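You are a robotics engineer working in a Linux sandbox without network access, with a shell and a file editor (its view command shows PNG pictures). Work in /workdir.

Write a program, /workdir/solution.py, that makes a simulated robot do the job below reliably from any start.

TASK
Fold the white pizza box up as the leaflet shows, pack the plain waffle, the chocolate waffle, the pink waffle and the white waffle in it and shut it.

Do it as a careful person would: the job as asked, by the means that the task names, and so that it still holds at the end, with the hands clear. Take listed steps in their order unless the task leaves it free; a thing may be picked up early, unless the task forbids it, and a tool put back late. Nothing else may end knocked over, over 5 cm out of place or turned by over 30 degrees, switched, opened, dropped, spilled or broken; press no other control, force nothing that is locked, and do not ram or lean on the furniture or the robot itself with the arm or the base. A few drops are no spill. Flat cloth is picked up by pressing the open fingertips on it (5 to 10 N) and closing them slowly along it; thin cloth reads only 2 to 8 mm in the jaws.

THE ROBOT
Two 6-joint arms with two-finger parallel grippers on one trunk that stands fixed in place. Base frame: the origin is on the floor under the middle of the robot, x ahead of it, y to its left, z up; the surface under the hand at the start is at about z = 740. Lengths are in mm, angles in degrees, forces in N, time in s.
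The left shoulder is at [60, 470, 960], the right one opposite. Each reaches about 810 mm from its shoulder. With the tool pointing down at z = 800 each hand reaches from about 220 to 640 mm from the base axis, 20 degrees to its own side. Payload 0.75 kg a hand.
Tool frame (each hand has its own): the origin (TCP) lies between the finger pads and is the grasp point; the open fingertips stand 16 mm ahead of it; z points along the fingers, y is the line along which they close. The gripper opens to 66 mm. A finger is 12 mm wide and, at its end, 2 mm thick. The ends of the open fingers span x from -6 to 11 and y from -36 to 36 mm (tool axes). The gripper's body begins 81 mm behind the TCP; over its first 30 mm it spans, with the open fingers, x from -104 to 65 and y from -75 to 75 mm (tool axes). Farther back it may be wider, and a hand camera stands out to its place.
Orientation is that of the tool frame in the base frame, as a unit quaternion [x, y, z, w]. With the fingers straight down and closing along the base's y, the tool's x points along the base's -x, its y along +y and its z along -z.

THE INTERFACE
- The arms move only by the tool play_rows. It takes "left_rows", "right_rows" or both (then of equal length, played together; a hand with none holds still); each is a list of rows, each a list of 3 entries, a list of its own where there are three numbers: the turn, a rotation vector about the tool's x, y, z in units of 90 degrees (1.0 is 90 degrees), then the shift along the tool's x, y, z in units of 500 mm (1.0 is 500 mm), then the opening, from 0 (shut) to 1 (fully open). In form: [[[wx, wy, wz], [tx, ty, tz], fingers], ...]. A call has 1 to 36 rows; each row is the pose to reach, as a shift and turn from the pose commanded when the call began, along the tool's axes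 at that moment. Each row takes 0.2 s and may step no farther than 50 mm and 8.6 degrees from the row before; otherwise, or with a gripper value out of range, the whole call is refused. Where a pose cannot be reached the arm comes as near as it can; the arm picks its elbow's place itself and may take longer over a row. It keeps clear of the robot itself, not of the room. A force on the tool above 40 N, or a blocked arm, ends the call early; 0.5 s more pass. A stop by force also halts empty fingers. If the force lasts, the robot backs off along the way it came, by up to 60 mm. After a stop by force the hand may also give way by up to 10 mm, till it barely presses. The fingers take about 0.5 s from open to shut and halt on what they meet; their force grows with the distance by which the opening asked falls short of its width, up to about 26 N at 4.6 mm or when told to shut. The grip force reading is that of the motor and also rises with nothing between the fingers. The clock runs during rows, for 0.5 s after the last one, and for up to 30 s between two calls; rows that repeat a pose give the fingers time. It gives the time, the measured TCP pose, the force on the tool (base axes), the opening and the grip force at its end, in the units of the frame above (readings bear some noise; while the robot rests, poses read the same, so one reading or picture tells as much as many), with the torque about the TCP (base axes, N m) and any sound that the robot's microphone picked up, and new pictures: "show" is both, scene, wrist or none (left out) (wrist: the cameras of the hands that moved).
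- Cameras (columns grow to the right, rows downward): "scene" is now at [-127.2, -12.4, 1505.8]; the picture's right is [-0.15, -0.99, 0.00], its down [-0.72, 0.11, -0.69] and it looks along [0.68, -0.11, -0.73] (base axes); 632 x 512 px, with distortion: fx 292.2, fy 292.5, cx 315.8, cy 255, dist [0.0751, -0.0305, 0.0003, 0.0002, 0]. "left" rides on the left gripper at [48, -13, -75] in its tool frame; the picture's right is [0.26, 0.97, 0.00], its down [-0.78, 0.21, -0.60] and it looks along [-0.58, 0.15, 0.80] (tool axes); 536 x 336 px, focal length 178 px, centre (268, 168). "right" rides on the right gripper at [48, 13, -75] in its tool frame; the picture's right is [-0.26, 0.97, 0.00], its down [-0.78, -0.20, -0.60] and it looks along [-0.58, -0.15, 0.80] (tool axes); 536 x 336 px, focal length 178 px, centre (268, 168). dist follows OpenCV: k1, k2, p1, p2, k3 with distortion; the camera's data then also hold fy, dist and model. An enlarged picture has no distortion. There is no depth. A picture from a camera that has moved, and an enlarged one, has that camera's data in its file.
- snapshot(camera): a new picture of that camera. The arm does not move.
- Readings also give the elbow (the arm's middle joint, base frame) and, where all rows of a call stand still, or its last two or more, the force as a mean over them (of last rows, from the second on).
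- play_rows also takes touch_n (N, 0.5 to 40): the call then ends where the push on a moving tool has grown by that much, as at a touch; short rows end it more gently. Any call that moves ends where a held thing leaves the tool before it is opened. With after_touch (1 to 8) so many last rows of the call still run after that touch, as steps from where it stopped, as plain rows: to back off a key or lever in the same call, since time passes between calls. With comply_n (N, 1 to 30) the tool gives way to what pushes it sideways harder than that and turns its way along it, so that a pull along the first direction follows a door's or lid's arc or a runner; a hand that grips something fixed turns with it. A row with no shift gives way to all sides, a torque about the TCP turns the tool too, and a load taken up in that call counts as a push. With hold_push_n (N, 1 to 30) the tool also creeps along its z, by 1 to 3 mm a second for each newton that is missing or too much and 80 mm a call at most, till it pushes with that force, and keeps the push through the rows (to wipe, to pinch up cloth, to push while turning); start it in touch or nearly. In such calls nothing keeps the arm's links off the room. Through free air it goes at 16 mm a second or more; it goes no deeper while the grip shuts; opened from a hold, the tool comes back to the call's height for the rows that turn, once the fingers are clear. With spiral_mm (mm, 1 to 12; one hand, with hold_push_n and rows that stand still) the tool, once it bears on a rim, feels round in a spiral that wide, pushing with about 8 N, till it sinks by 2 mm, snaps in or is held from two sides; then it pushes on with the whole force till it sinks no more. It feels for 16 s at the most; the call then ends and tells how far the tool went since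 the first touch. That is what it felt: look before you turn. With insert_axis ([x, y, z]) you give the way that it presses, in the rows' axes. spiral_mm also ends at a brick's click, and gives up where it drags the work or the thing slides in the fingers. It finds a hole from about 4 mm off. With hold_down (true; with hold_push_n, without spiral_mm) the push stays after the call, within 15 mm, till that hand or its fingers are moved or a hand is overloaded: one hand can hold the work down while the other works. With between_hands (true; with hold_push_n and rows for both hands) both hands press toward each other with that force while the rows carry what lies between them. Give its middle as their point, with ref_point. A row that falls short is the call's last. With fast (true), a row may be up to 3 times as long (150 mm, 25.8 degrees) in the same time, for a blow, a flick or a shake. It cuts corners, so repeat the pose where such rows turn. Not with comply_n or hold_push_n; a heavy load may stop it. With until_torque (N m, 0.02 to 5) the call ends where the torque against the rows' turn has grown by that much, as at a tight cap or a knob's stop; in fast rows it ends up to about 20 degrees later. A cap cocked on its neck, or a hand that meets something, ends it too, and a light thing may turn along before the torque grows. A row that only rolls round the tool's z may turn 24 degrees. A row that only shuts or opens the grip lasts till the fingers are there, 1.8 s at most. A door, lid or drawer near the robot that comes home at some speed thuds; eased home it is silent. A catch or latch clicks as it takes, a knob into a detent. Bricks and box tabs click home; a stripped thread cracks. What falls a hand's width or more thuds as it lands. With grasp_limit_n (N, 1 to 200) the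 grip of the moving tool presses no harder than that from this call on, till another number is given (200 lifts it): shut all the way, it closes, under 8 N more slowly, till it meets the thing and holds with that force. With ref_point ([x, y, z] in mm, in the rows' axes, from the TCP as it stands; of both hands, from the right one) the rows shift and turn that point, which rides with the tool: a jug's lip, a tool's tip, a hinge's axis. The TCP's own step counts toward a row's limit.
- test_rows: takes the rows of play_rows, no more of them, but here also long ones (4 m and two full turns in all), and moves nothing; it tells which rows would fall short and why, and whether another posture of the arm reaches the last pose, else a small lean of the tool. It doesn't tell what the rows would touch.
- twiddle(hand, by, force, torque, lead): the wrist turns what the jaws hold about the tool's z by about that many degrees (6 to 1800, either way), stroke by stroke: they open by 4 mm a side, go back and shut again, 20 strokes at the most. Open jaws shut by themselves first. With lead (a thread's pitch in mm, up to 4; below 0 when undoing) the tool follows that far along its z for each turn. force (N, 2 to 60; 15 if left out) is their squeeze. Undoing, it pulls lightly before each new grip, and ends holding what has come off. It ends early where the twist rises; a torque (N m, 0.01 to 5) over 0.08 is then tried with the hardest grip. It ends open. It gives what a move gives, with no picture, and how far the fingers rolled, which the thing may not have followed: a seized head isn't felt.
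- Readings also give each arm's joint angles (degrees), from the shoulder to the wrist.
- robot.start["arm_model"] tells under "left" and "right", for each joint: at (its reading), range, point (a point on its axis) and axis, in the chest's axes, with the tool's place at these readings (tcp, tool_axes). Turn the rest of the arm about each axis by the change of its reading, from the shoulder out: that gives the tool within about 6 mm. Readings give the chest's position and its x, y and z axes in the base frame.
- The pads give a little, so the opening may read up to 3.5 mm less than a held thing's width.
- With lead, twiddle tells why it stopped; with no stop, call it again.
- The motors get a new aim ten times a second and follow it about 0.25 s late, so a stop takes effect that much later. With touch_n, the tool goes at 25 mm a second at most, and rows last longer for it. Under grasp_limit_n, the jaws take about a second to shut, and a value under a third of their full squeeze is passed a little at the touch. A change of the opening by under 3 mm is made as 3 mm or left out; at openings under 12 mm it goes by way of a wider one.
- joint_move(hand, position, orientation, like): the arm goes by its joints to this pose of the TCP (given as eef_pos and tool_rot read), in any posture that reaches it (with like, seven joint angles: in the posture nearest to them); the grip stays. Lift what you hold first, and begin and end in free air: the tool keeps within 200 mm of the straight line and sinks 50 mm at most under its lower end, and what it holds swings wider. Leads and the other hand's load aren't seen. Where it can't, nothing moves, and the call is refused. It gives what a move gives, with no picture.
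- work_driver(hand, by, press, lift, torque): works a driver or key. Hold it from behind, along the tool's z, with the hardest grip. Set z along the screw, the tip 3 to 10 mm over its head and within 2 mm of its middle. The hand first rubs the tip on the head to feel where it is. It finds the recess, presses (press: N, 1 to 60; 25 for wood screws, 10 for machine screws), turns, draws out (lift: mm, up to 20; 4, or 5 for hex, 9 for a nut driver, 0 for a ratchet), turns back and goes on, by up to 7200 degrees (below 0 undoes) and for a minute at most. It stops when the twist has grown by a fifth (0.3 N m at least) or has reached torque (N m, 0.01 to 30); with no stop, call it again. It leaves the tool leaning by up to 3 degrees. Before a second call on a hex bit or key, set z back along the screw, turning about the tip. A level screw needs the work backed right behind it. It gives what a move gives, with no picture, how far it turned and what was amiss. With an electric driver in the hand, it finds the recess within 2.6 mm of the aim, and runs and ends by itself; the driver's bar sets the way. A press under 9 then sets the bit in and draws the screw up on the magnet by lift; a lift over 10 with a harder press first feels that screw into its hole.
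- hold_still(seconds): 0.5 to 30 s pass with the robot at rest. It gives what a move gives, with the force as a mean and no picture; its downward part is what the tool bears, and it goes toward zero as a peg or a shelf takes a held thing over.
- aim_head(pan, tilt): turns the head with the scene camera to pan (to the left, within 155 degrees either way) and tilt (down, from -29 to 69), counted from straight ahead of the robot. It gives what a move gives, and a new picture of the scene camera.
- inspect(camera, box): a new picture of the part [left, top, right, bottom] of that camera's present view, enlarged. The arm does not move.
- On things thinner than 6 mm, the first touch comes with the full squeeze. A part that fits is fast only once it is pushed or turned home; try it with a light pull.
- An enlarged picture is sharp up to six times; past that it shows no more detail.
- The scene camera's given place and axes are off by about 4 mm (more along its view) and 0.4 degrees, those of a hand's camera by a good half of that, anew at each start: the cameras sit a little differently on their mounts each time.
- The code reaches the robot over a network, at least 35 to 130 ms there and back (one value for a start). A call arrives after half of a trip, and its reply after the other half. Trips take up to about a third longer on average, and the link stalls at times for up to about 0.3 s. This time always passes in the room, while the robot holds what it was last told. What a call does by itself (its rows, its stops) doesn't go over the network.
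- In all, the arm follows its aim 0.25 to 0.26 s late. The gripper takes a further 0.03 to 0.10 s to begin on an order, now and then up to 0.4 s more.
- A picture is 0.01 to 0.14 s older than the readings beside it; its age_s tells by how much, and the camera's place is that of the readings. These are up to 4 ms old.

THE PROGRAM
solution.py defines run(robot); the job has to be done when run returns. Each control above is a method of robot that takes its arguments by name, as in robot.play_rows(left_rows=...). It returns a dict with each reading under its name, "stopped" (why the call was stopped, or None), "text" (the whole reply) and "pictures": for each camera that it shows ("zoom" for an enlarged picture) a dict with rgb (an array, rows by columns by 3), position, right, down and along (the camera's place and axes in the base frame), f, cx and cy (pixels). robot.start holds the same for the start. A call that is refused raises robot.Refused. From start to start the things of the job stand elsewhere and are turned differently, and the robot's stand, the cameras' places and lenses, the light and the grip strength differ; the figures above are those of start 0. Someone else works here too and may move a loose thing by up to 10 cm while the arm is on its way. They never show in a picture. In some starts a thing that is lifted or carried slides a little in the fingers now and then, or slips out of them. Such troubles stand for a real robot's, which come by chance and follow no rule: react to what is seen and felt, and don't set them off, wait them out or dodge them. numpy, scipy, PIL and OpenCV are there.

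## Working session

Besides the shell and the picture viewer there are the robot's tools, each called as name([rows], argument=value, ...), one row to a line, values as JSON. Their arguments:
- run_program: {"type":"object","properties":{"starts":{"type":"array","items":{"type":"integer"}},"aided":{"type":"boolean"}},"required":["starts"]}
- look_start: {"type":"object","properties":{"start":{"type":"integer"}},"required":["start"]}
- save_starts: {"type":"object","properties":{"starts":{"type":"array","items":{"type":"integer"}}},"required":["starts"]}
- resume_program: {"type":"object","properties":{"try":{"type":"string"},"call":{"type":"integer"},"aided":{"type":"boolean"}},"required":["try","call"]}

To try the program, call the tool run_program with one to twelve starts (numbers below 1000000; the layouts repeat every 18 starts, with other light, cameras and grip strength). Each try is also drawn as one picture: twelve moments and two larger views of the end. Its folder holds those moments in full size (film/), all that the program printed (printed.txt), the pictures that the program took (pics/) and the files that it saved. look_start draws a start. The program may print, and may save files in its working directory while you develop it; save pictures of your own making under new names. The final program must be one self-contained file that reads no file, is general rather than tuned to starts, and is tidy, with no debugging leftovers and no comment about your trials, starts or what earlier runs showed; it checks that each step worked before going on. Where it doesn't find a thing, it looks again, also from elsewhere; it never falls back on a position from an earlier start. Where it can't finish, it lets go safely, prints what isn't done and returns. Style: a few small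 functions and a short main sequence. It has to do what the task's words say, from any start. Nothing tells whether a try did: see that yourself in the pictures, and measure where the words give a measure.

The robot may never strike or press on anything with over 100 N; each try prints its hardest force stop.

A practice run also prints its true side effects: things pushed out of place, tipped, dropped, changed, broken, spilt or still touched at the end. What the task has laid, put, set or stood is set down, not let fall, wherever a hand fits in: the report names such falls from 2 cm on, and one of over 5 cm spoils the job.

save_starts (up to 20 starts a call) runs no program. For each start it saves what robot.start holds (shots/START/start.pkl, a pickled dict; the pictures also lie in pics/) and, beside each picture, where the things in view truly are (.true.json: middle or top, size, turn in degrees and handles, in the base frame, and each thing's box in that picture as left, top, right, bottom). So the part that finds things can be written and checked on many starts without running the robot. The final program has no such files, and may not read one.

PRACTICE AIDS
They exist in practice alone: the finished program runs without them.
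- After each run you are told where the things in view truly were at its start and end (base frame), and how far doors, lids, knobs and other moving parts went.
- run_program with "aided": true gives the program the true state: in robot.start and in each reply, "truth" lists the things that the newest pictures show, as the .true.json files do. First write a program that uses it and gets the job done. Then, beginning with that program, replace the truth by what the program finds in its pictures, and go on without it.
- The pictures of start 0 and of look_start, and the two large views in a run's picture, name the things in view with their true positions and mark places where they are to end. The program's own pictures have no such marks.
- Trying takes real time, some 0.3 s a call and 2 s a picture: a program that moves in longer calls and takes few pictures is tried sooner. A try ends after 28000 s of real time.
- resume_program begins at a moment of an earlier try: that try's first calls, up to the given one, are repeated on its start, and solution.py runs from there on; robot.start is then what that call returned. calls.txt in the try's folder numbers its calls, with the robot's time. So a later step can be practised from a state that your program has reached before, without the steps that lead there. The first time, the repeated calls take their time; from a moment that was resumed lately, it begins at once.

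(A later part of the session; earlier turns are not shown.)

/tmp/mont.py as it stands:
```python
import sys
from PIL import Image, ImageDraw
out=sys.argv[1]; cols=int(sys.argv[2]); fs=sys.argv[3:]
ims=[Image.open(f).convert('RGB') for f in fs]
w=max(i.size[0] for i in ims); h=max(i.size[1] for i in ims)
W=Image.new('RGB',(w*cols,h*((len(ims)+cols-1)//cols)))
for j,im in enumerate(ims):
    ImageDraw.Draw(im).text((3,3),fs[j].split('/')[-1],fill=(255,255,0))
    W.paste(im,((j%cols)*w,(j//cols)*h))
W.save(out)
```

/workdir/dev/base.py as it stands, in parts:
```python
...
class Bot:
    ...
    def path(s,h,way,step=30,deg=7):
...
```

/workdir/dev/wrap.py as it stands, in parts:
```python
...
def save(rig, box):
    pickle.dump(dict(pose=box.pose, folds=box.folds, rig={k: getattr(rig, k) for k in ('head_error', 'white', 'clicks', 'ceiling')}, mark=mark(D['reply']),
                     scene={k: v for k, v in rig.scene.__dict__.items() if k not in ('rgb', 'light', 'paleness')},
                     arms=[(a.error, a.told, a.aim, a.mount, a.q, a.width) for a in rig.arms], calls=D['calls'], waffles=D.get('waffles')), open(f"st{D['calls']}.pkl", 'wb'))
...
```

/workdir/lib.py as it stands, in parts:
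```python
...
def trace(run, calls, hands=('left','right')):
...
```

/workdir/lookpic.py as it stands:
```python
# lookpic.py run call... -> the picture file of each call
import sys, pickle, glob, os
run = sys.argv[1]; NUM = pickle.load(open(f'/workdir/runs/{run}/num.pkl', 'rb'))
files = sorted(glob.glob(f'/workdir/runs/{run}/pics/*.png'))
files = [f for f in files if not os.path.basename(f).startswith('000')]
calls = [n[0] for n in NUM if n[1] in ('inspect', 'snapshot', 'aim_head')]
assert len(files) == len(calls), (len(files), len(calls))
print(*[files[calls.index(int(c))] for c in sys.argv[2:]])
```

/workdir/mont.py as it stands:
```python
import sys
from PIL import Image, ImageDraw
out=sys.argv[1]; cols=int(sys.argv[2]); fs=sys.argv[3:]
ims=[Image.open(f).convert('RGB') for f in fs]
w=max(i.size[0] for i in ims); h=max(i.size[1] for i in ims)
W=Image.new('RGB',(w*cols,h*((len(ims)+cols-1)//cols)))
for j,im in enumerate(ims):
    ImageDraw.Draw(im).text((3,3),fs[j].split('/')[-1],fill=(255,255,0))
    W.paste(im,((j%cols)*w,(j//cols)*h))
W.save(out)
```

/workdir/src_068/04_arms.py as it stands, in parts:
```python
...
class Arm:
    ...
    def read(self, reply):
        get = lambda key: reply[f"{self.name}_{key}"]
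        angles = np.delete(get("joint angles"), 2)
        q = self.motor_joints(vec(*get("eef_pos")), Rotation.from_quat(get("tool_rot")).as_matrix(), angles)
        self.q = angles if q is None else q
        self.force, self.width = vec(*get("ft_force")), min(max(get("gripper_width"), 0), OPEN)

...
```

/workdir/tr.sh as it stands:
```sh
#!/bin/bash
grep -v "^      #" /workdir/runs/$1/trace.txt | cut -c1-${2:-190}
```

View /tmp/m.png

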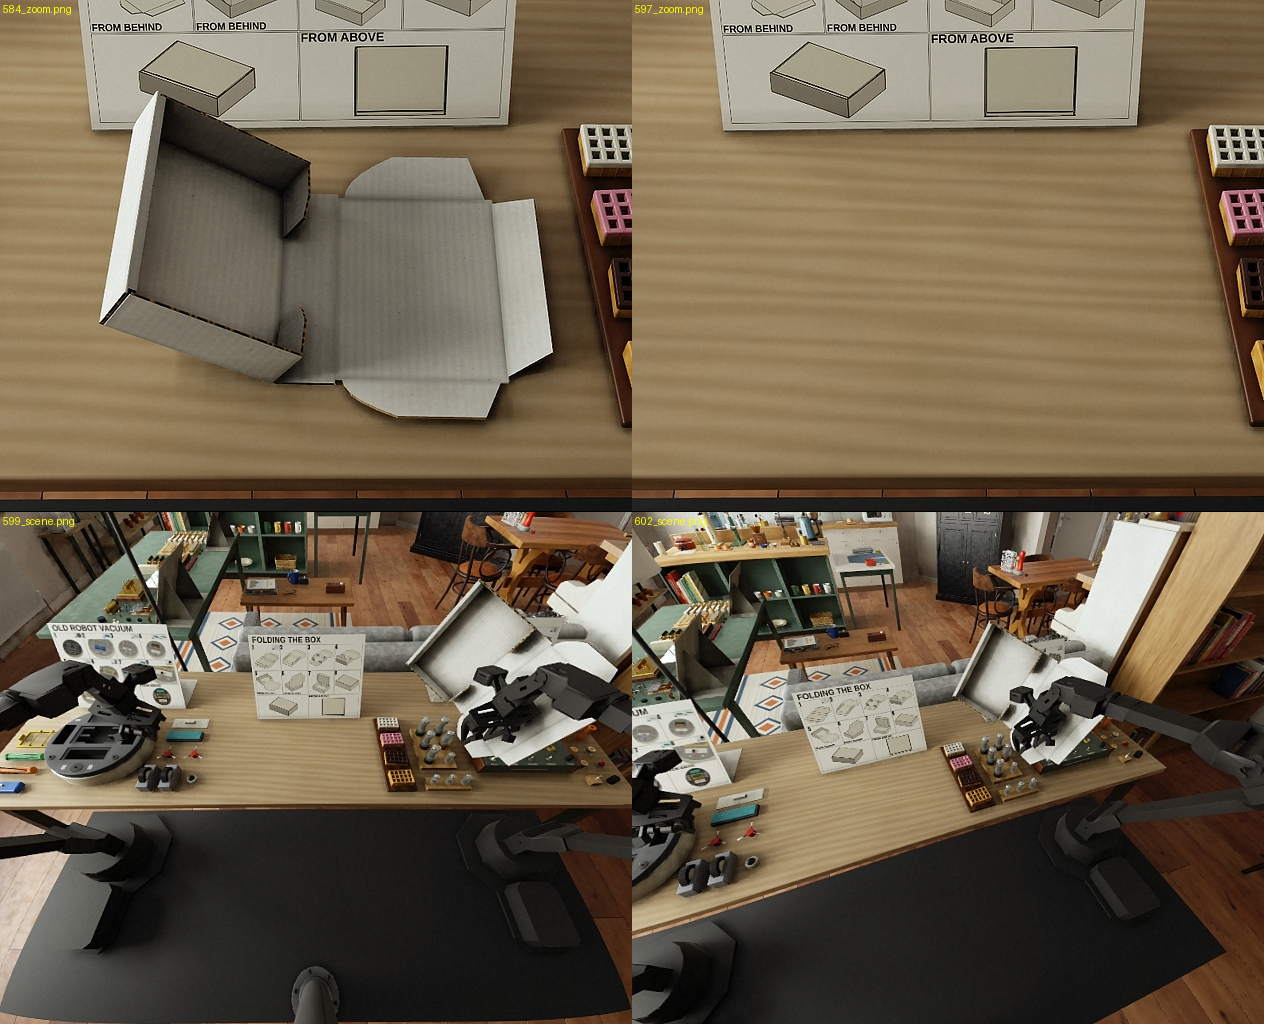

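```bash
cd /workdir && python3 -c "
from PIL import Image
import subprocess
fs=subprocess.check_output('python3 lookpic.py 068_start40 544 547 550',shell=True,text=True).split()
a=[Image.open(f).crop(b).resize((750,660),Image.LANCZOS) for f,b in zip(fs,[(390,60,640,280),(290,90,540,310),(400,60,650,280)])]
f=Image.open('runs/068_start40/film/09_1070s.png'); print(f.size)
m=Image.new('RGB',(1500,1320)); m.paste(a[0],(0,0)); m.paste(a[1],(750,0)); m.paste(a[2],(0,660)); m.paste(f.resize((750,int(750*f.size[1]/f.size[0]))),(750,660)); m.save('/tmp/m.png')"
```

```text
(640, 400)
```

View /tmp/m.png

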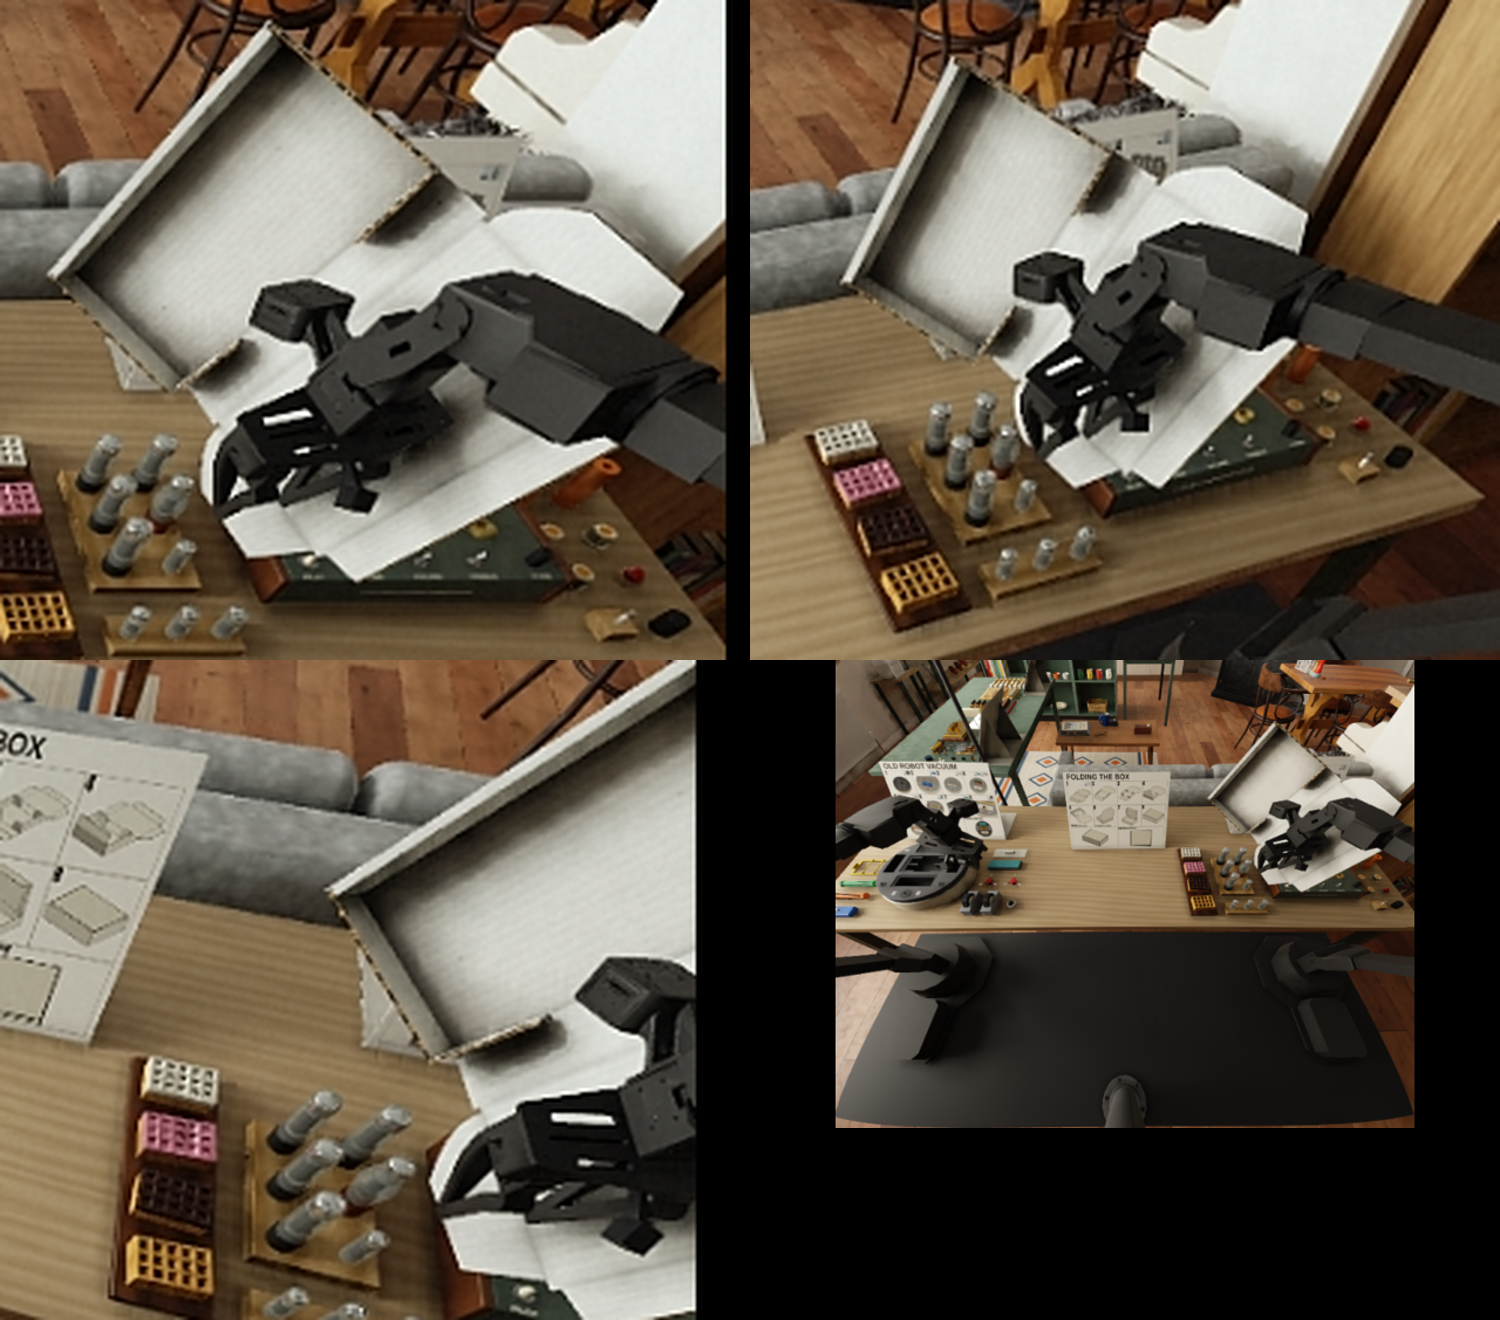

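```bash
cd /workdir && cat looks.py | head -40; python3 mont.py /tmp/m.png 2 $(python3 lookpic.py 068_start36 844 879) $(python3 lookpic.py 068_start42 634 646)
```

```text
"""Offline replay of sightings: python3 looks.py run..."""
import sys, pickle, re, json, glob, time, numpy as np
from PIL import Image
exec(''.join(open(f).read() for f in sorted(glob.glob('/workdir/src/*.py'))))
np.set_printoptions(precision=1, suppress=True, linewidth=200)
short = lambda k: ''.join(w[0] for w in k.split()) if ' ' in k else k
LONG = {short(k): k for k in PANELS}
def folded(f): return ' '.join(f"{short(k)}={v:.0f}" for k, v in f.items() if abs(v) > 1.5)
def picture(f):
    j = json.load(open(f[:-3] + 'json')); j['rgb'] = np.array(Image.open(f).convert('RGB')); return j
def dataset(run):
    d = f'/workdir/runs/{run}/'; S = pickle.load(open(sorted(glob.glob(d + 'st*.pkl'))[0], 'rb'))
    NUM = pickle.load(open(d + 'num.pkl', 'rb')); zooms = dict(zip([n[0] for n in NUM if n[1] == 'inspect'], sorted(glob.glob(d + 'pics/*_zoom.png'), key=lambda f: int(f.split('/')[-1][:-9]))))
    scenes = dict(zip([n[0] for n in NUM if n[1] == 'aim_head'], sorted(glob.glob(d + 'pics/*_scene.png'))[1:]))
    goal, out, skip = '', [], False
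    for l in open(d + 'trace.txt'):
        m = re.match(r'STAGE \S+ call \d+ t=\d+ (.*)', l)
        if m: goal, skip = m.group(1), False
        m = re.match(r'  LOOK #(\d+) (wide )?(\S+) \[(.*?)\] (.*)\| off (.*)', l)
        if m and not skip:
            k = int(m.group(1)); axes = View(picture(scenes[max(c for c in scenes if c < k)])).axes
            view = View(picture(zooms[k])).nudged((S['rig']['head_error'] @ axes.T).ravel())
            folds = {LONG[a]: float(b) for a, b in (x.split('=') for x in m.group(5).split())}
            out.append(dict(call=k, goal=goal, view=view, old=Box(vec(*map(float, m.group(4).split())), **folds), share=float(m.group(3)), off=m.group(6), file=zooms[k])); skip = bool(goal)
    return out
def overlay(view, box, name):
    im = np.ascontiguousarray(cv2.resize(view.rgb, None, fx=2, fy=2)); _, _, at, across = outline(view, box)
    for p, c in zip(at, contrast(view, at, across, 2)): cv2.circle(im, (int(2 * p[0] + .5), int(2 * p[1] + .5)), 1, (0, 255, 0) if c > .5 else (255, 0, 0), -1)
    Image.fromarray(im).save(name)
def guesses_for(goal):
    m = re.match(r'get the (.*) off', goal)
    if m: return [{m.group(1): a} for a in range(0, 40, 4)]
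    m = re.match(r'fold the (.*)', goal)
    if m: return outcomes(m.group(1))
    return [LOCKED] + LOOSE if 'front wall' in goal else AJAR if 'back wall' in goal else AJAR + [{"back": 88, "lid": 92, "flap": 88}] if 'shut' in goal else ()
class Fake:
    def __init__(s, v): s.v = v
    def zoom(s, *a): return s.v
def replay(run, first=0, quiet=False):
    rng = np.random.default_rng(0); box = None; out = []
```

View /tmp/m.png

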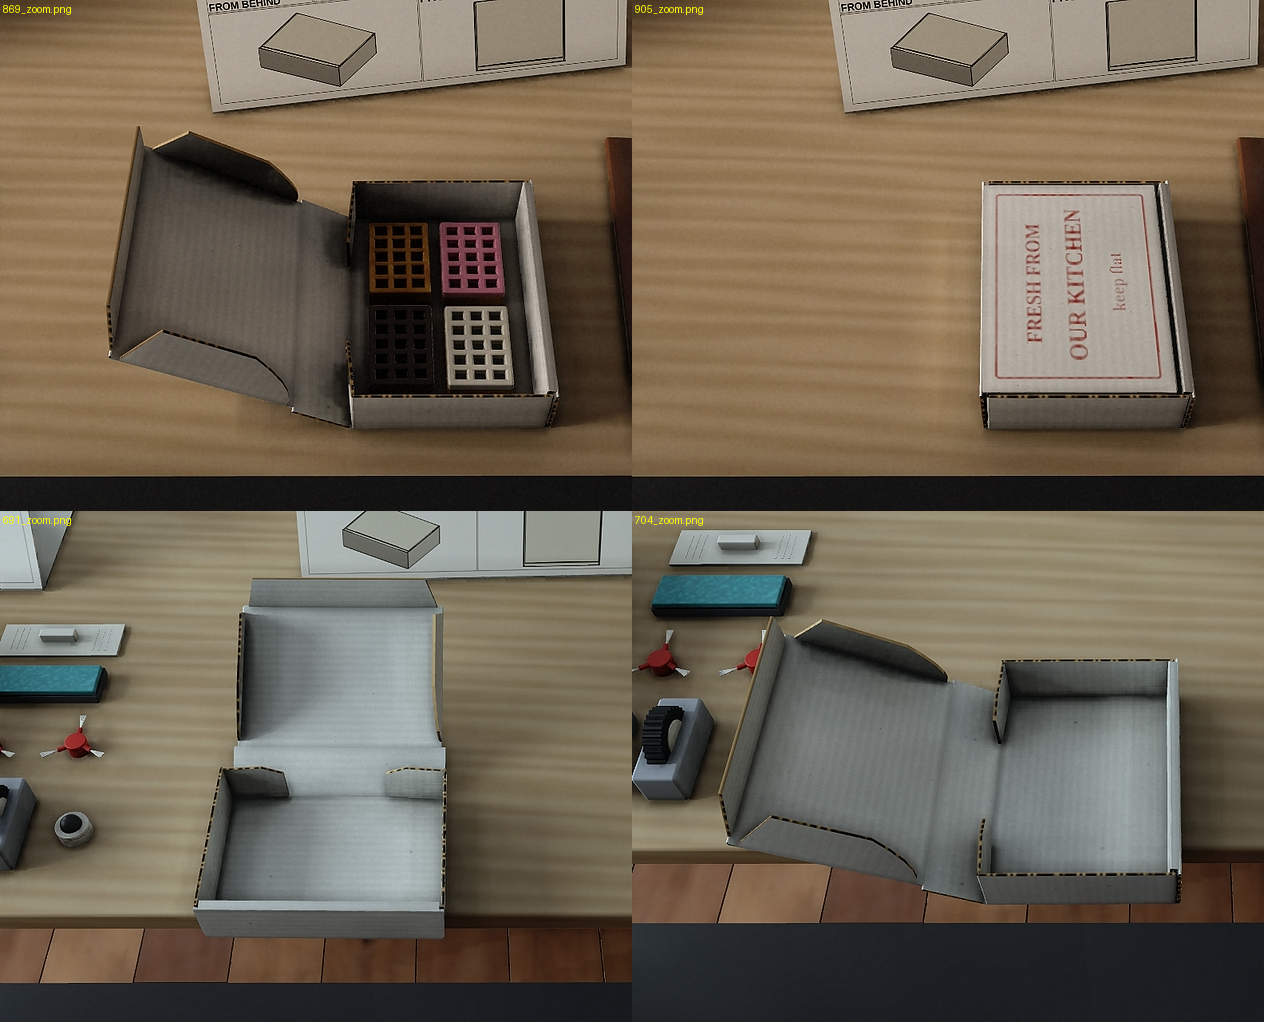

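```bash
cd /workdir && sed -i "s|files = sorted(glob.glob(f'/workdir/runs/{run}/pics/\*.png'))|files = sorted(glob.glob(f'/workdir/runs/{run}/pics/*.png'), key=lambda f: int(os.path.basename(f).split('_')[0]))|" lookpic.py && ls runs/068_start36/pics | tail -8; ./tr.sh 068_start36 170 | sed -n '1,200p' | grep -v cost | cut -c1-150 | sed -n '28,110p'
```

```text
941_zoom.json
941_zoom.png
942_zoom.json
942_zoom.png
978_zoom.json
978_zoom.png
979_zoom.json
979_zoom.png
STAGE 1_0 call 245 t=442 fold the right back ear
  LOOK #271 0.88 [438.3 131.  178.6] rs=79 rfe=94 rbe=86 ls=90 lfe=86 lbe=87 | off [ 1.3 -1.   0.6] 
STAGE 1_0 call 271 t=486 lock the front wall
STAGE 2_0 call 271 t=486 get the liner off the table
STAGE 3_0 call 271 t=486 move the box
  LOOK #282 0.87 [418.5 133.7 186. ] rs=88 rfe=91 rbe=87 ls=90 lfe=86 lbe=87 | off [ 1.5 -1.3  0. ] 
  LOOK #295 0.89 [417.3 125.9 185.9] liner=15 rs=89 rfe=91 rbe=86 ls=89 lfe=86 lbe=86 | off [ 1.3 -1.1 -0.1] 
  LOOK #393 0.86 [417.5 132.4 185.2] front=50 ledge=50 liner=60 rs=86 rfe=90 rbe=86 ls=89 lfe=88 lbe=86 | off [ 1.5 -0.6  0.2] 
STAGE 1_1 call 393 t=676 lock the front wall
   STOP #430 ['click_tabs', 'act'] stopped in row 2 (right hand): the force on the tool passed its limit at 40 N (the readings are from after the
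  TROUBLE Trouble stopped in row 2 (right hand): the force on the tool passed its limit at 40 N (the readings are from after the stop); th @ act>click
  LOOK #441 0.83 [416.2 143.6 185.4] front=50 ledge=50 liner=60 rs=87 rfe=91 rbe=86 ls=89 lfe=87 lbe=86 | off [ 1.2 -1.4  0.4] 
STAGE 1_2 call 441 t=762 lock the front wall
   TEXT #489 ['click_tabs', 'act'] heard: click, click
  LOOK #496 0.88 [419.2 144.3 186.2] front=90 ledge=80 liner=99 rs=86 rfe=82 rbe=86 ls=90 lfe=80 lbe=86 | off [ 1.2 -0.7  0.2] 
STAGE 1_0 call 496 t=854 get the right wing off the table
STAGE 2_0 call 496 t=854 move the box
  LOOK #507 0.94 [435.1 135.3 180.6] front=90 ledge=80 liner=97 rs=88 rfe=85 rbe=86 ls=89 lfe=80 lbe=86 | off [ 1.1 -0.7  0.6] 
  LOOK #520 0.94 [439.6 132.7 181.1] front=90 ledge=80 liner=93 rs=88 rfe=85 rbe=86 rw=19 ls=89 lfe=80 lbe=87 | off [ 0.6 -1.3  0.1] 
STAGE 1_0 call 520 t=901 get the left wing off the table
STAGE 2_0 call 520 t=901 move the box
  LOOK #531 0.88 [385.2 136.9 180.6] front=90 ledge=80 liner=98 rs=89 rfe=84 rbe=86 rw=20 ls=89 lfe=80 lbe=87 | off [ 0.2 -1.1  0.6] 
  LOOK #544 0.82 [380.5 136.1 177. ] front=90 ledge=80 liner=98 rs=88 rfe=85 rbe=86 rw=20 ls=89 lfe=80 lbe=86 lw=11 | off [ 0.5 -0.9  0. ] 
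STAGE 1_1 call 544 t=950 get the left wing off the table
  LOOK #557 0.83 [379.9 134.2 174.7] front=90 ledge=80 liner=102 rs=89 rfe=81 rbe=86 rw=15 ls=89 lfe=80 lbe=86 lw=23 | off [ 0.9 -0.8 -0.3] 
STAGE 1_0 call 557 t=978 get the flap off the table
  LOOK #570 0.90 [380.1 136.6 174.3] front=90 ledge=80 liner=99 flap=17 rs=89 rfe=81 rbe=85 rw=15 ls=89 lfe=80 lbe=86 lw=22 | off [ 1.1 -1.4  0.3] 
STAGE 1_0 call 570 t=1008 raise the back wall
  LOOK #589 0.92 [381.2 138.3 174.5] front=91 ledge=80 liner=99 back=33 lid=2 flap=21 rs=88 rfe=81 rbe=86 rw=20 ls=89 lfe=81 lbe=87 lw=26 | off [ 1.2 
STAGE 1_0 call 589 t=1048 fold the right wing
STAGE 2_0 call 589 t=1048 move the box
  LOOK #600 0.92 [435.4 135.  179.9] floor=32 front=90 ledge=80 liner=109 back=33 flap=20 rs=89 rfe=85 rbe=89 rw=20 ls=90 lfe=90 lbe=87 lw=27 | off [-
  LOOK #624 0.89 [435.1 134.7 179.9] floor=32 front=90 ledge=80 liner=109 back=33 flap=21 rs=89 rfe=85 rbe=88 rw=98 ls=90 lfe=90 lbe=87 lw=24 | off [ 
STAGE 1_0 call 624 t=1123 fold the left wing
STAGE 2_0 call 624 t=1123 move the box
  LOOK #635 0.89 [385.2 137.6 180.8] floor=33 front=90 ledge=80 liner=109 back=34 flap=21 rs=88 rfe=85 rbe=89 rw=98 ls=91 lfe=99 lbe=87 lw=23 | off [ 
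  LOOK #659 0.88 [385.2 138.  180.7] floor=33 front=90 ledge=80 liner=109 back=34 flap=20 rs=88 rfe=84 rbe=89 rw=98 ls=91 lfe=96 lbe=87 lw=100 | off [
STAGE 1_0 call 659 t=1197 fold the flap
  LOOK #681 0.84 [385.3 138.6 180.7] floor=30 front=90 ledge=80 liner=109 back=30 flap=72 rs=88 rfe=85 rbe=89 rw=98 ls=90 lfe=96 lbe=87 lw=100 | off [
STAGE 1_0 call 681 t=1246 move the box
  LOOK #692 0.76 [385.5 140.9 180.7] front=91 ledge=80 liner=123 back=28 flap=71 rs=89 rfe=86 rbe=85 rw=98 ls=89 lfe=85 lbe=86 lw=99 | off [ 0.5 -0.1 
STAGE 1_0 call 692 t=1268 move the box
  LOOK #703 0.82 [344.7 111.8 269.6] front=94 ledge=80 liner=111 back=24 lid=5 flap=68 rs=89 rfe=89 rbe=89 rw=99 ls=90 lfe=88 lbe=88 lw=107 | off [ 1.
STAGE 1_0 call 703 t=1294 move the box
  LOOK #714 0.76 [348.2  69.9 360.2] front=113 ledge=80 liner=111 back=30 flap=71 rs=91 rfe=83 rbe=86 rw=104 ls=88 lfe=91 lbe=88 lw=97 | off [ 1.2 -1.
STAGE 1_0 call 714 t=1319 move the box
   STOP #720 ['tow', 'achieve'] stopped in row 7 (right hand): the held thing left the tool; the commanded pose is now the measured one
  TROUBLE Slip stopped in row 7 (right hand): the held thing left the tool; the commanded pose is now the measured one @ tow>move>play>check
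  LOOK #725 0.13 [349.9  43.4 354.6] floor=29 front=116 ledge=80 liner=111 back=33 lid=-5 flap=78 rs=91 rfe=95 rbe=89 rw=110 ls=85 lfe=90 lbe=93 lw=97
  LOOK #726 0.16 [351.1  38.  354.8] floor=34 front=125 ledge=80 liner=111 back=35 flap=67 rs=93 rfe=95 rbe=92 rw=110 ls=82 lfe=88 lbe=102 lw=92 | off
  LOOK #728 wide 0.82 [365.2 115.7 357.5] floor=31 front=96 ledge=80 liner=110 back=34 lid=-2 flap=66 rs=91 rfe=83 rbe=87 rw=99 ls=88 lfe=82 lbe=93 lw
  LOOK #729 0.82 [364.7 115.  357.4] floor=31 front=93 ledge=80 liner=112 back=35 lid=-3 flap=64 rs=90 rfe=89 rbe=86 rw=102 ls=88 lfe=82 lbe=91 lw=98 
STAGE 1_1 call 729 t=1347 move the box
  LOOK #740 0.78 [370.9 -59.6 360.7] front=90 ledge=80 liner=119 back=32 flap=65 rs=90 rfe=81 rbe=86 rw=104 ls=88 lfe=83 lbe=87 lw=96 | off [ 1.9 -0.6
  WAFFLES [array([ 276., -260.,   92.]), array([ 360., -264.,   84.]), array([ 444., -268.,   88.]), array([ 528., -272.,   84.])]
STAGE 1_0 call 741 t=1388 pack all the waffles
    sight (array([-2.,  1., -2.]), np.float64(771.0))
    sight (array([-1.,  1.,  0.]), np.float64(827.5))
  LOOK #757 0.78 [371.5 -59.1 360.6] front=90 ledge=80 liner=119 back=32 flap=67 rs=91 rfe=80 rbe=86 rw=103 ls=88 lfe=81 lbe=87 lw=97 | off [ 2.5 -0.1
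  WAFFLES [array([414., -24.,   0.]), array([ 360., -264.,   84.]), array([ 444., -268.,   88.]), array([ 528., -272.,   84.])]
STAGE 1_1 call 758 t=1419 pack all the waffles
    sight (array([-2.,  1., -1.]), np.float64(771.0))
    sight (array([-3.,  1., -1.]), np.float64(827.5))
  LOOK #774 0.76 [371.1 -59.  360.6] front=89 ledge=80 liner=119 back=32 flap=67 rs=91 rfe=81 rbe=86 rw=103 ls=88 lfe=81 lbe=86 lw=97 | off [ 2.1 -0. 
  WAFFLES [array([414., -24.,   0.]), array([326., -24.,   0.]), array([ 444., -268.,   88.]), array([ 528., -272.,   84.])]
STAGE 1_2 call 775 t=1448 pack all the waffles
    sight (array([-3.,  0.,  1.]), np.float64(771.0))
    sight (array([-2.,  1.,  0.]), np.float64(827.5))
  LOOK #791 0.76 [371.3 -59.5 360.3] front=89 ledge=80 liner=120 back=32 lid=-2 flap=67 rs=91 rfe=80 rbe=87 rw=103 ls=88 lfe=81 lbe=87 lw=97 | off [2.
  WAFFLES [array([414., -24.,   0.]), array([326., -24.,   0.]), array([414., -86.,   0.]), array([ 528., -272.,   84.])]
STAGE 1_3 call 792 t=1479 pack all the waffles
    sight (array([-3., -1.,  2.]), np.float64(771.0))
    sight (array([1., 0., 0.]), np.float64(827.5))
  LOOK #808 0.76 [370.9 -60.  360.4] front=89 ledge=80 liner=120 back=33 lid=-2 flap=68 rs=90 rfe=80 rbe=87 rw=103 ls=89 lfe=80 lbe=87 lw=97 | off [1.
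  WAFFLES [array([414., -24.,   0.]), array([326., -24.,   0.]), array([414., -86.,   0.]), array([324., -86.,   0.])]
STAGE 1_0 call 809 t=1509 shut the lid
  LOOK #844 0.64 [370.5 -62.  360.2] front=87 ledge=80 liner=122 back=91 lid=23 flap=73 rs=93 rfe=78 rbe=84 rw=103 ls=89 lfe=79 lbe=87 lw=96 | off [1.
  LOOK #845 0.63 [371.  -62.  360.2] front=87 ledge=80 liner=122 back=91 lid=23 flap=75 rs=94 rfe=78 rbe=85 rw=103 ls=88 lfe=79 lbe=87 lw=92 | off [2.
STAGE 1_1 call 845 t=1570 shut the lid
  LOOK #879 0.62 [370.4 -66.7 360.1] front=87 ledge=80 liner=122 back=91 lid=23 flap=73 rs=93 rfe=78 rbe=85 rw=103 ls=89 lfe=82 lbe=87 lw=95 | off [1.
  LOOK #880 0.63 [371.1 -66.9 360.2] front=87 ledge=80 liner=122 back=91 lid=23 flap=74 rs=93 rfe=78 rbe=86 rw=103 ls=88 lfe=82 lbe=87 lw=94 | off [2.
STAGE 1_2 call 880 t=1636 shut the lid
  LOOK #915 0.59 [371.3 -75.4 360.2] front=88 ledge=80 liner=114 back=90 lid=23 flap=75 rs=93 rfe=78 rbe=84 rw=103 ls=88 lfe=83 lbe=89 lw=85 | off [2.
```

```bash
cd /workdir && for r in runs/0{57,59,68}_start*; do grep -q "shut the lid" $r/trace.txt && (echo -n "$(basename $r) "; grep LOOK $r/trace.txt | tail -1 | cut -c1-170); done; sed -n 40,80p looks.py
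```

```text
057_start0   LOOK #648 0.67 [363.7 -71.2 359.9] front=87 ledge=80 liner=122 back=100 lid=87 flap=70 rs=92 rfe=77 rbe=84 rw=104 ls=89 lfe=78 lbe=87 lw=88 | off [-0.3  5.8 -0.1] 
057_start1   LOOK #701 0.72 [367.2 -58.2  -0.9] front=86 ledge=80 liner=122 back=101 lid=79 flap=74 rs=93 rfe=111 rbe=84 rw=107 ls=89 lfe=78 lbe=85 lw=114 | off [3.2 7.8 0.1] 
057_start16   LOOK #659 0.80 [367.  -57.5 359.1] front=86 ledge=80 liner=121 back=92 lid=91 flap=90 rs=93 rfe=93 rbe=86 rw=113 ls=91 lfe=93 lbe=87 lw=119 | off [6.  4.5 0.1] 
057_start3   LOOK #639 0.84 [365.5 -71.3 359.6] front=91 ledge=80 liner=118 back=87 lid=94 flap=92 rs=93 rfe=81 rbe=80 rw=105 ls=91 lfe=82 lbe=83 lw=102 | off [ 0.5 -0.3 -0.4] 
057_start4   LOOK #647 0.81 [365.9 -63.6 359.1] front=88 ledge=80 liner=120 back=90 lid=90 flap=82 rs=96 rfe=77 rbe=83 rw=107 ls=89 lfe=80 lbe=86 lw=110 | off [ 8.9 -0.6  0.1] 
057_start7   LOOK #677 0.81 [365.9 -54.4 358.8] front=88 ledge=80 liner=120 back=90 lid=92 flap=59 rs=94 rfe=77 rbe=83 rw=100 ls=89 lfe=80 lbe=85 lw=81 | off [-3.1 -6.4 -0.2] 
059_start20   LOOK #704 0.50 [370.3 -56.3 359.1] front=84 ledge=80 liner=124 flap=85 rs=94 rfe=91 rbe=86 rw=103 ls=89 lfe=92 lbe=86 lw=81 | off [5.3 2.7 0.1] 
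059_start23   LOOK #712 0.77 [364.5 -67.8 360.3] front=91 ledge=80 liner=118 back=87 lid=93 flap=100 rs=90 rfe=82 rbe=81 rw=104 ls=91 lfe=85 lbe=84 lw=113 | off [10.5 -4.8  0.3] 
059_start26   LOOK #732 0.76 [369.5 -67.5 359.3] front=91 ledge=80 liner=117 back=87 lid=94 flap=88 rs=93 rfe=82 rbe=80 rw=105 ls=88 lfe=83 lbe=83 lw=79 | off [ 9.5 -5.5  0.3] 
059_start28   LOOK #676 0.80 [364.9 -53.4 358.9] front=85 ledge=80 liner=123 back=93 lid=89 flap=70 rs=89 rfe=93 rbe=85 rw=103 ls=92 lfe=95 lbe=85 lw=80 | off [ 1.9  3.6 -0.1] 
059_start30   LOOK #802 0.76 [361.7 -67.2 359.2] front=86 ledge=80 liner=121 back=91 lid=89 flap=94 rs=96 rfe=92 rbe=86 rw=104 ls=87 lfe=94 lbe=87 lw=108 | off [ 7.7 -3.2  0.2] 
059_start31   LOOK #750 0.74 [371.  -64.3 359.3] front=84 ledge=80 liner=124 back=93 lid=87 flap=60 rs=89 rfe=92 rbe=86 rw=102 ls=91 lfe=93 lbe=87 lw=120 | off [ 4.  -2.3  0.3] 
059_start35   LOOK #715 0.66 [362.5 -70.3 359.4] front=82 ledge=80 liner=127 back=88 lid=95 flap=88 rs=93 rfe=88 rbe=87 rw=106 ls=92 lfe=88 lbe=88 lw=122 | off [2.5 9.7 0.4] 
068_start36   LOOK #952 0.59 [370.7 -81.9 359.9] front=88 ledge=80 liner=122 back=90 flap=55 rs=93 rfe=78 rbe=84 rw=109 ls=88 lfe=83 lbe=87 lw=90 | off [ 2.7  1.1 -0.1] 
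068_start37   LOOK #828 0.61 [373.7 -61.2  -0.4] front=82 ledge=80 liner=126 back=87 lid=93 flap=70 rs=95 rfe=88 rbe=88 rw=114 ls=92 lfe=89 lbe=91 lw=120 | off [-4.3 10.8 -0.4] 
068_start43   LOOK #756 0.79 [363.2 -60.7 359.5] front=87 ledge=80 liner=121 back=90 lid=91 flap=60 rs=93 rfe=78 rbe=83 rw=103 ls=89 lfe=78 lbe=86 lw=110 | off [-2.8 -2.7  0.5] 
068_start45   LOOK #679 0.73 [369.2 -63.5 359.7] front=87 ledge=80 liner=122 back=91 lid=89 flap=80 rs=91 rfe=78 rbe=85 rw=107 ls=90 lfe=97 lbe=87 lw=120 | off [ 5.2  3.5 -0.3] 
068_start47   LOOK #745 0.85 [368.  -65.1 359.9] front=90 ledge=80 liner=120 back=86 lid=95 flap=88 rs=92 rfe=81 rbe=80 rw=101 ls=90 lfe=81 lbe=86 lw=104 | off [-0.  -3.1 -0.1] 
068_start48   LOOK #705 0.85 [370.4 -70.2 359.6] front=89 ledge=80 liner=120 back=88 lid=92 flap=88 rs=93 rfe=80 rbe=81 rw=114 ls=91 lfe=95 lbe=84 lw=104 | off [-0.6 -7.2  0.6] 
068_start49   LOOK #686 0.77 [367.7 -68.  359.7] front=89 ledge=80 liner=120 back=89 lid=92 flap=80 rs=88 rfe=99 rbe=82 rw=102 ls=89 lfe=79 lbe=85 lw=78 | off [ 4.7 -5.   0.7] 
068_start51   LOOK #686 0.65 [370.5 -68.3 359. ] front=81 ledge=80 liner=127 back=106 lid=83 flap=69 rs=94 rfe=87 rbe=89 rw=116 ls=89 lfe=88 lbe=88 lw=120 | off [3.5 0.7 0. ] 
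    rng = np.random.default_rng(0); box = None; out = []
    for d in dataset(run)[first:]:
        t = time.process_time(); prior = Box(d['old'].pose + rng.uniform(-1, 1, 3) * (6, 6, 2), **(box or d['old']).folds)
        box, share = sighting(Fake(d['view']), prior, guesses_for(d['goal']), 16, 6); out.append((d, box))
        diff = {k: v for k, v in box.folds.items() if abs(v - d['old'].folds[k]) > 4}
        if diff or share < .7 or not quiet: print(d['call'], d['goal'][:22], f"{d['share']:.2f}->{share:.2f}", box.pose - d['old'].pose, ' '.join(f"{short(k)}:{d['old'].folds[k]:.0f}>{v:.0f}" for k, v in diff.items()), d['off'].split(']')[-1], f'{time.process_time() - t:.1f}s')
    return out
if __name__ == '__main__' and sys.argv[0].endswith('looks.py'):
    for run in sys.argv[1:]: print('==', run); replay(run, quiet=True)
```

```bash
cd /workdir && python3 - <<'E'
import glob,os
from PIL import Image
fs=[]
for r in sorted(glob.glob('runs/0[56][789]_start*')):
    if os.path.exists(r+'/trace.txt') and 'shut the lid' in open(r+'/trace.txt').read():
        f=sorted(glob.glob(r+'/pics/*_zoom.png'),key=lambda f:int(os.path.basename(f).split('_')[0]))[-1]; fs.append(f)
m=Image.new('RGB',(6*260,4*280))
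for k,f in enumerate(fs[:24]):
    im=Image.open(f); w,h=im.size
    m.paste(im.crop((w-330,h-400,w,h-45)).resize((260,280)),(k%6*260,k//6*280))
m.save('/tmp/m.png'); print(fs)
E
```

```text
['runs/057_start0/pics/706_zoom.png', 'runs/057_start1/pics/760_zoom.png', 'runs/057_start16/pics/718_zoom.png', 'runs/057_start3/pics/696_zoom.png', 'runs/057_start4/pics/704_zoom.png', 'runs/057_start7/pics/736_zoom.png', 'runs/059_start20/pics/762_zoom.png', 'runs/059_start23/pics/770_zoom.png', 'runs/059_start26/pics/791_zoom.png', 'runs/059_start28/pics/735_zoom.png', 'runs/059_start30/pics/864_zoom.png', 'runs/059_start31/pics/810_zoom.png', 'runs/059_start35/pics/775_zoom.png', 'runs/068_start36/pics/1016_zoom.png', 'runs/068_start37/pics/889_zoom.png', 'runs/068_start43/pics/817_zoom.png', 'runs/068_start45/pics/738_zoom.png', 'runs/068_start47/pics/805_zoom.png', 'runs/068_start48/pics/764_zoom.png', 'runs/068_start49/pics/745_zoom.png', 'runs/068_start51/pics/744_zoom.png']
```

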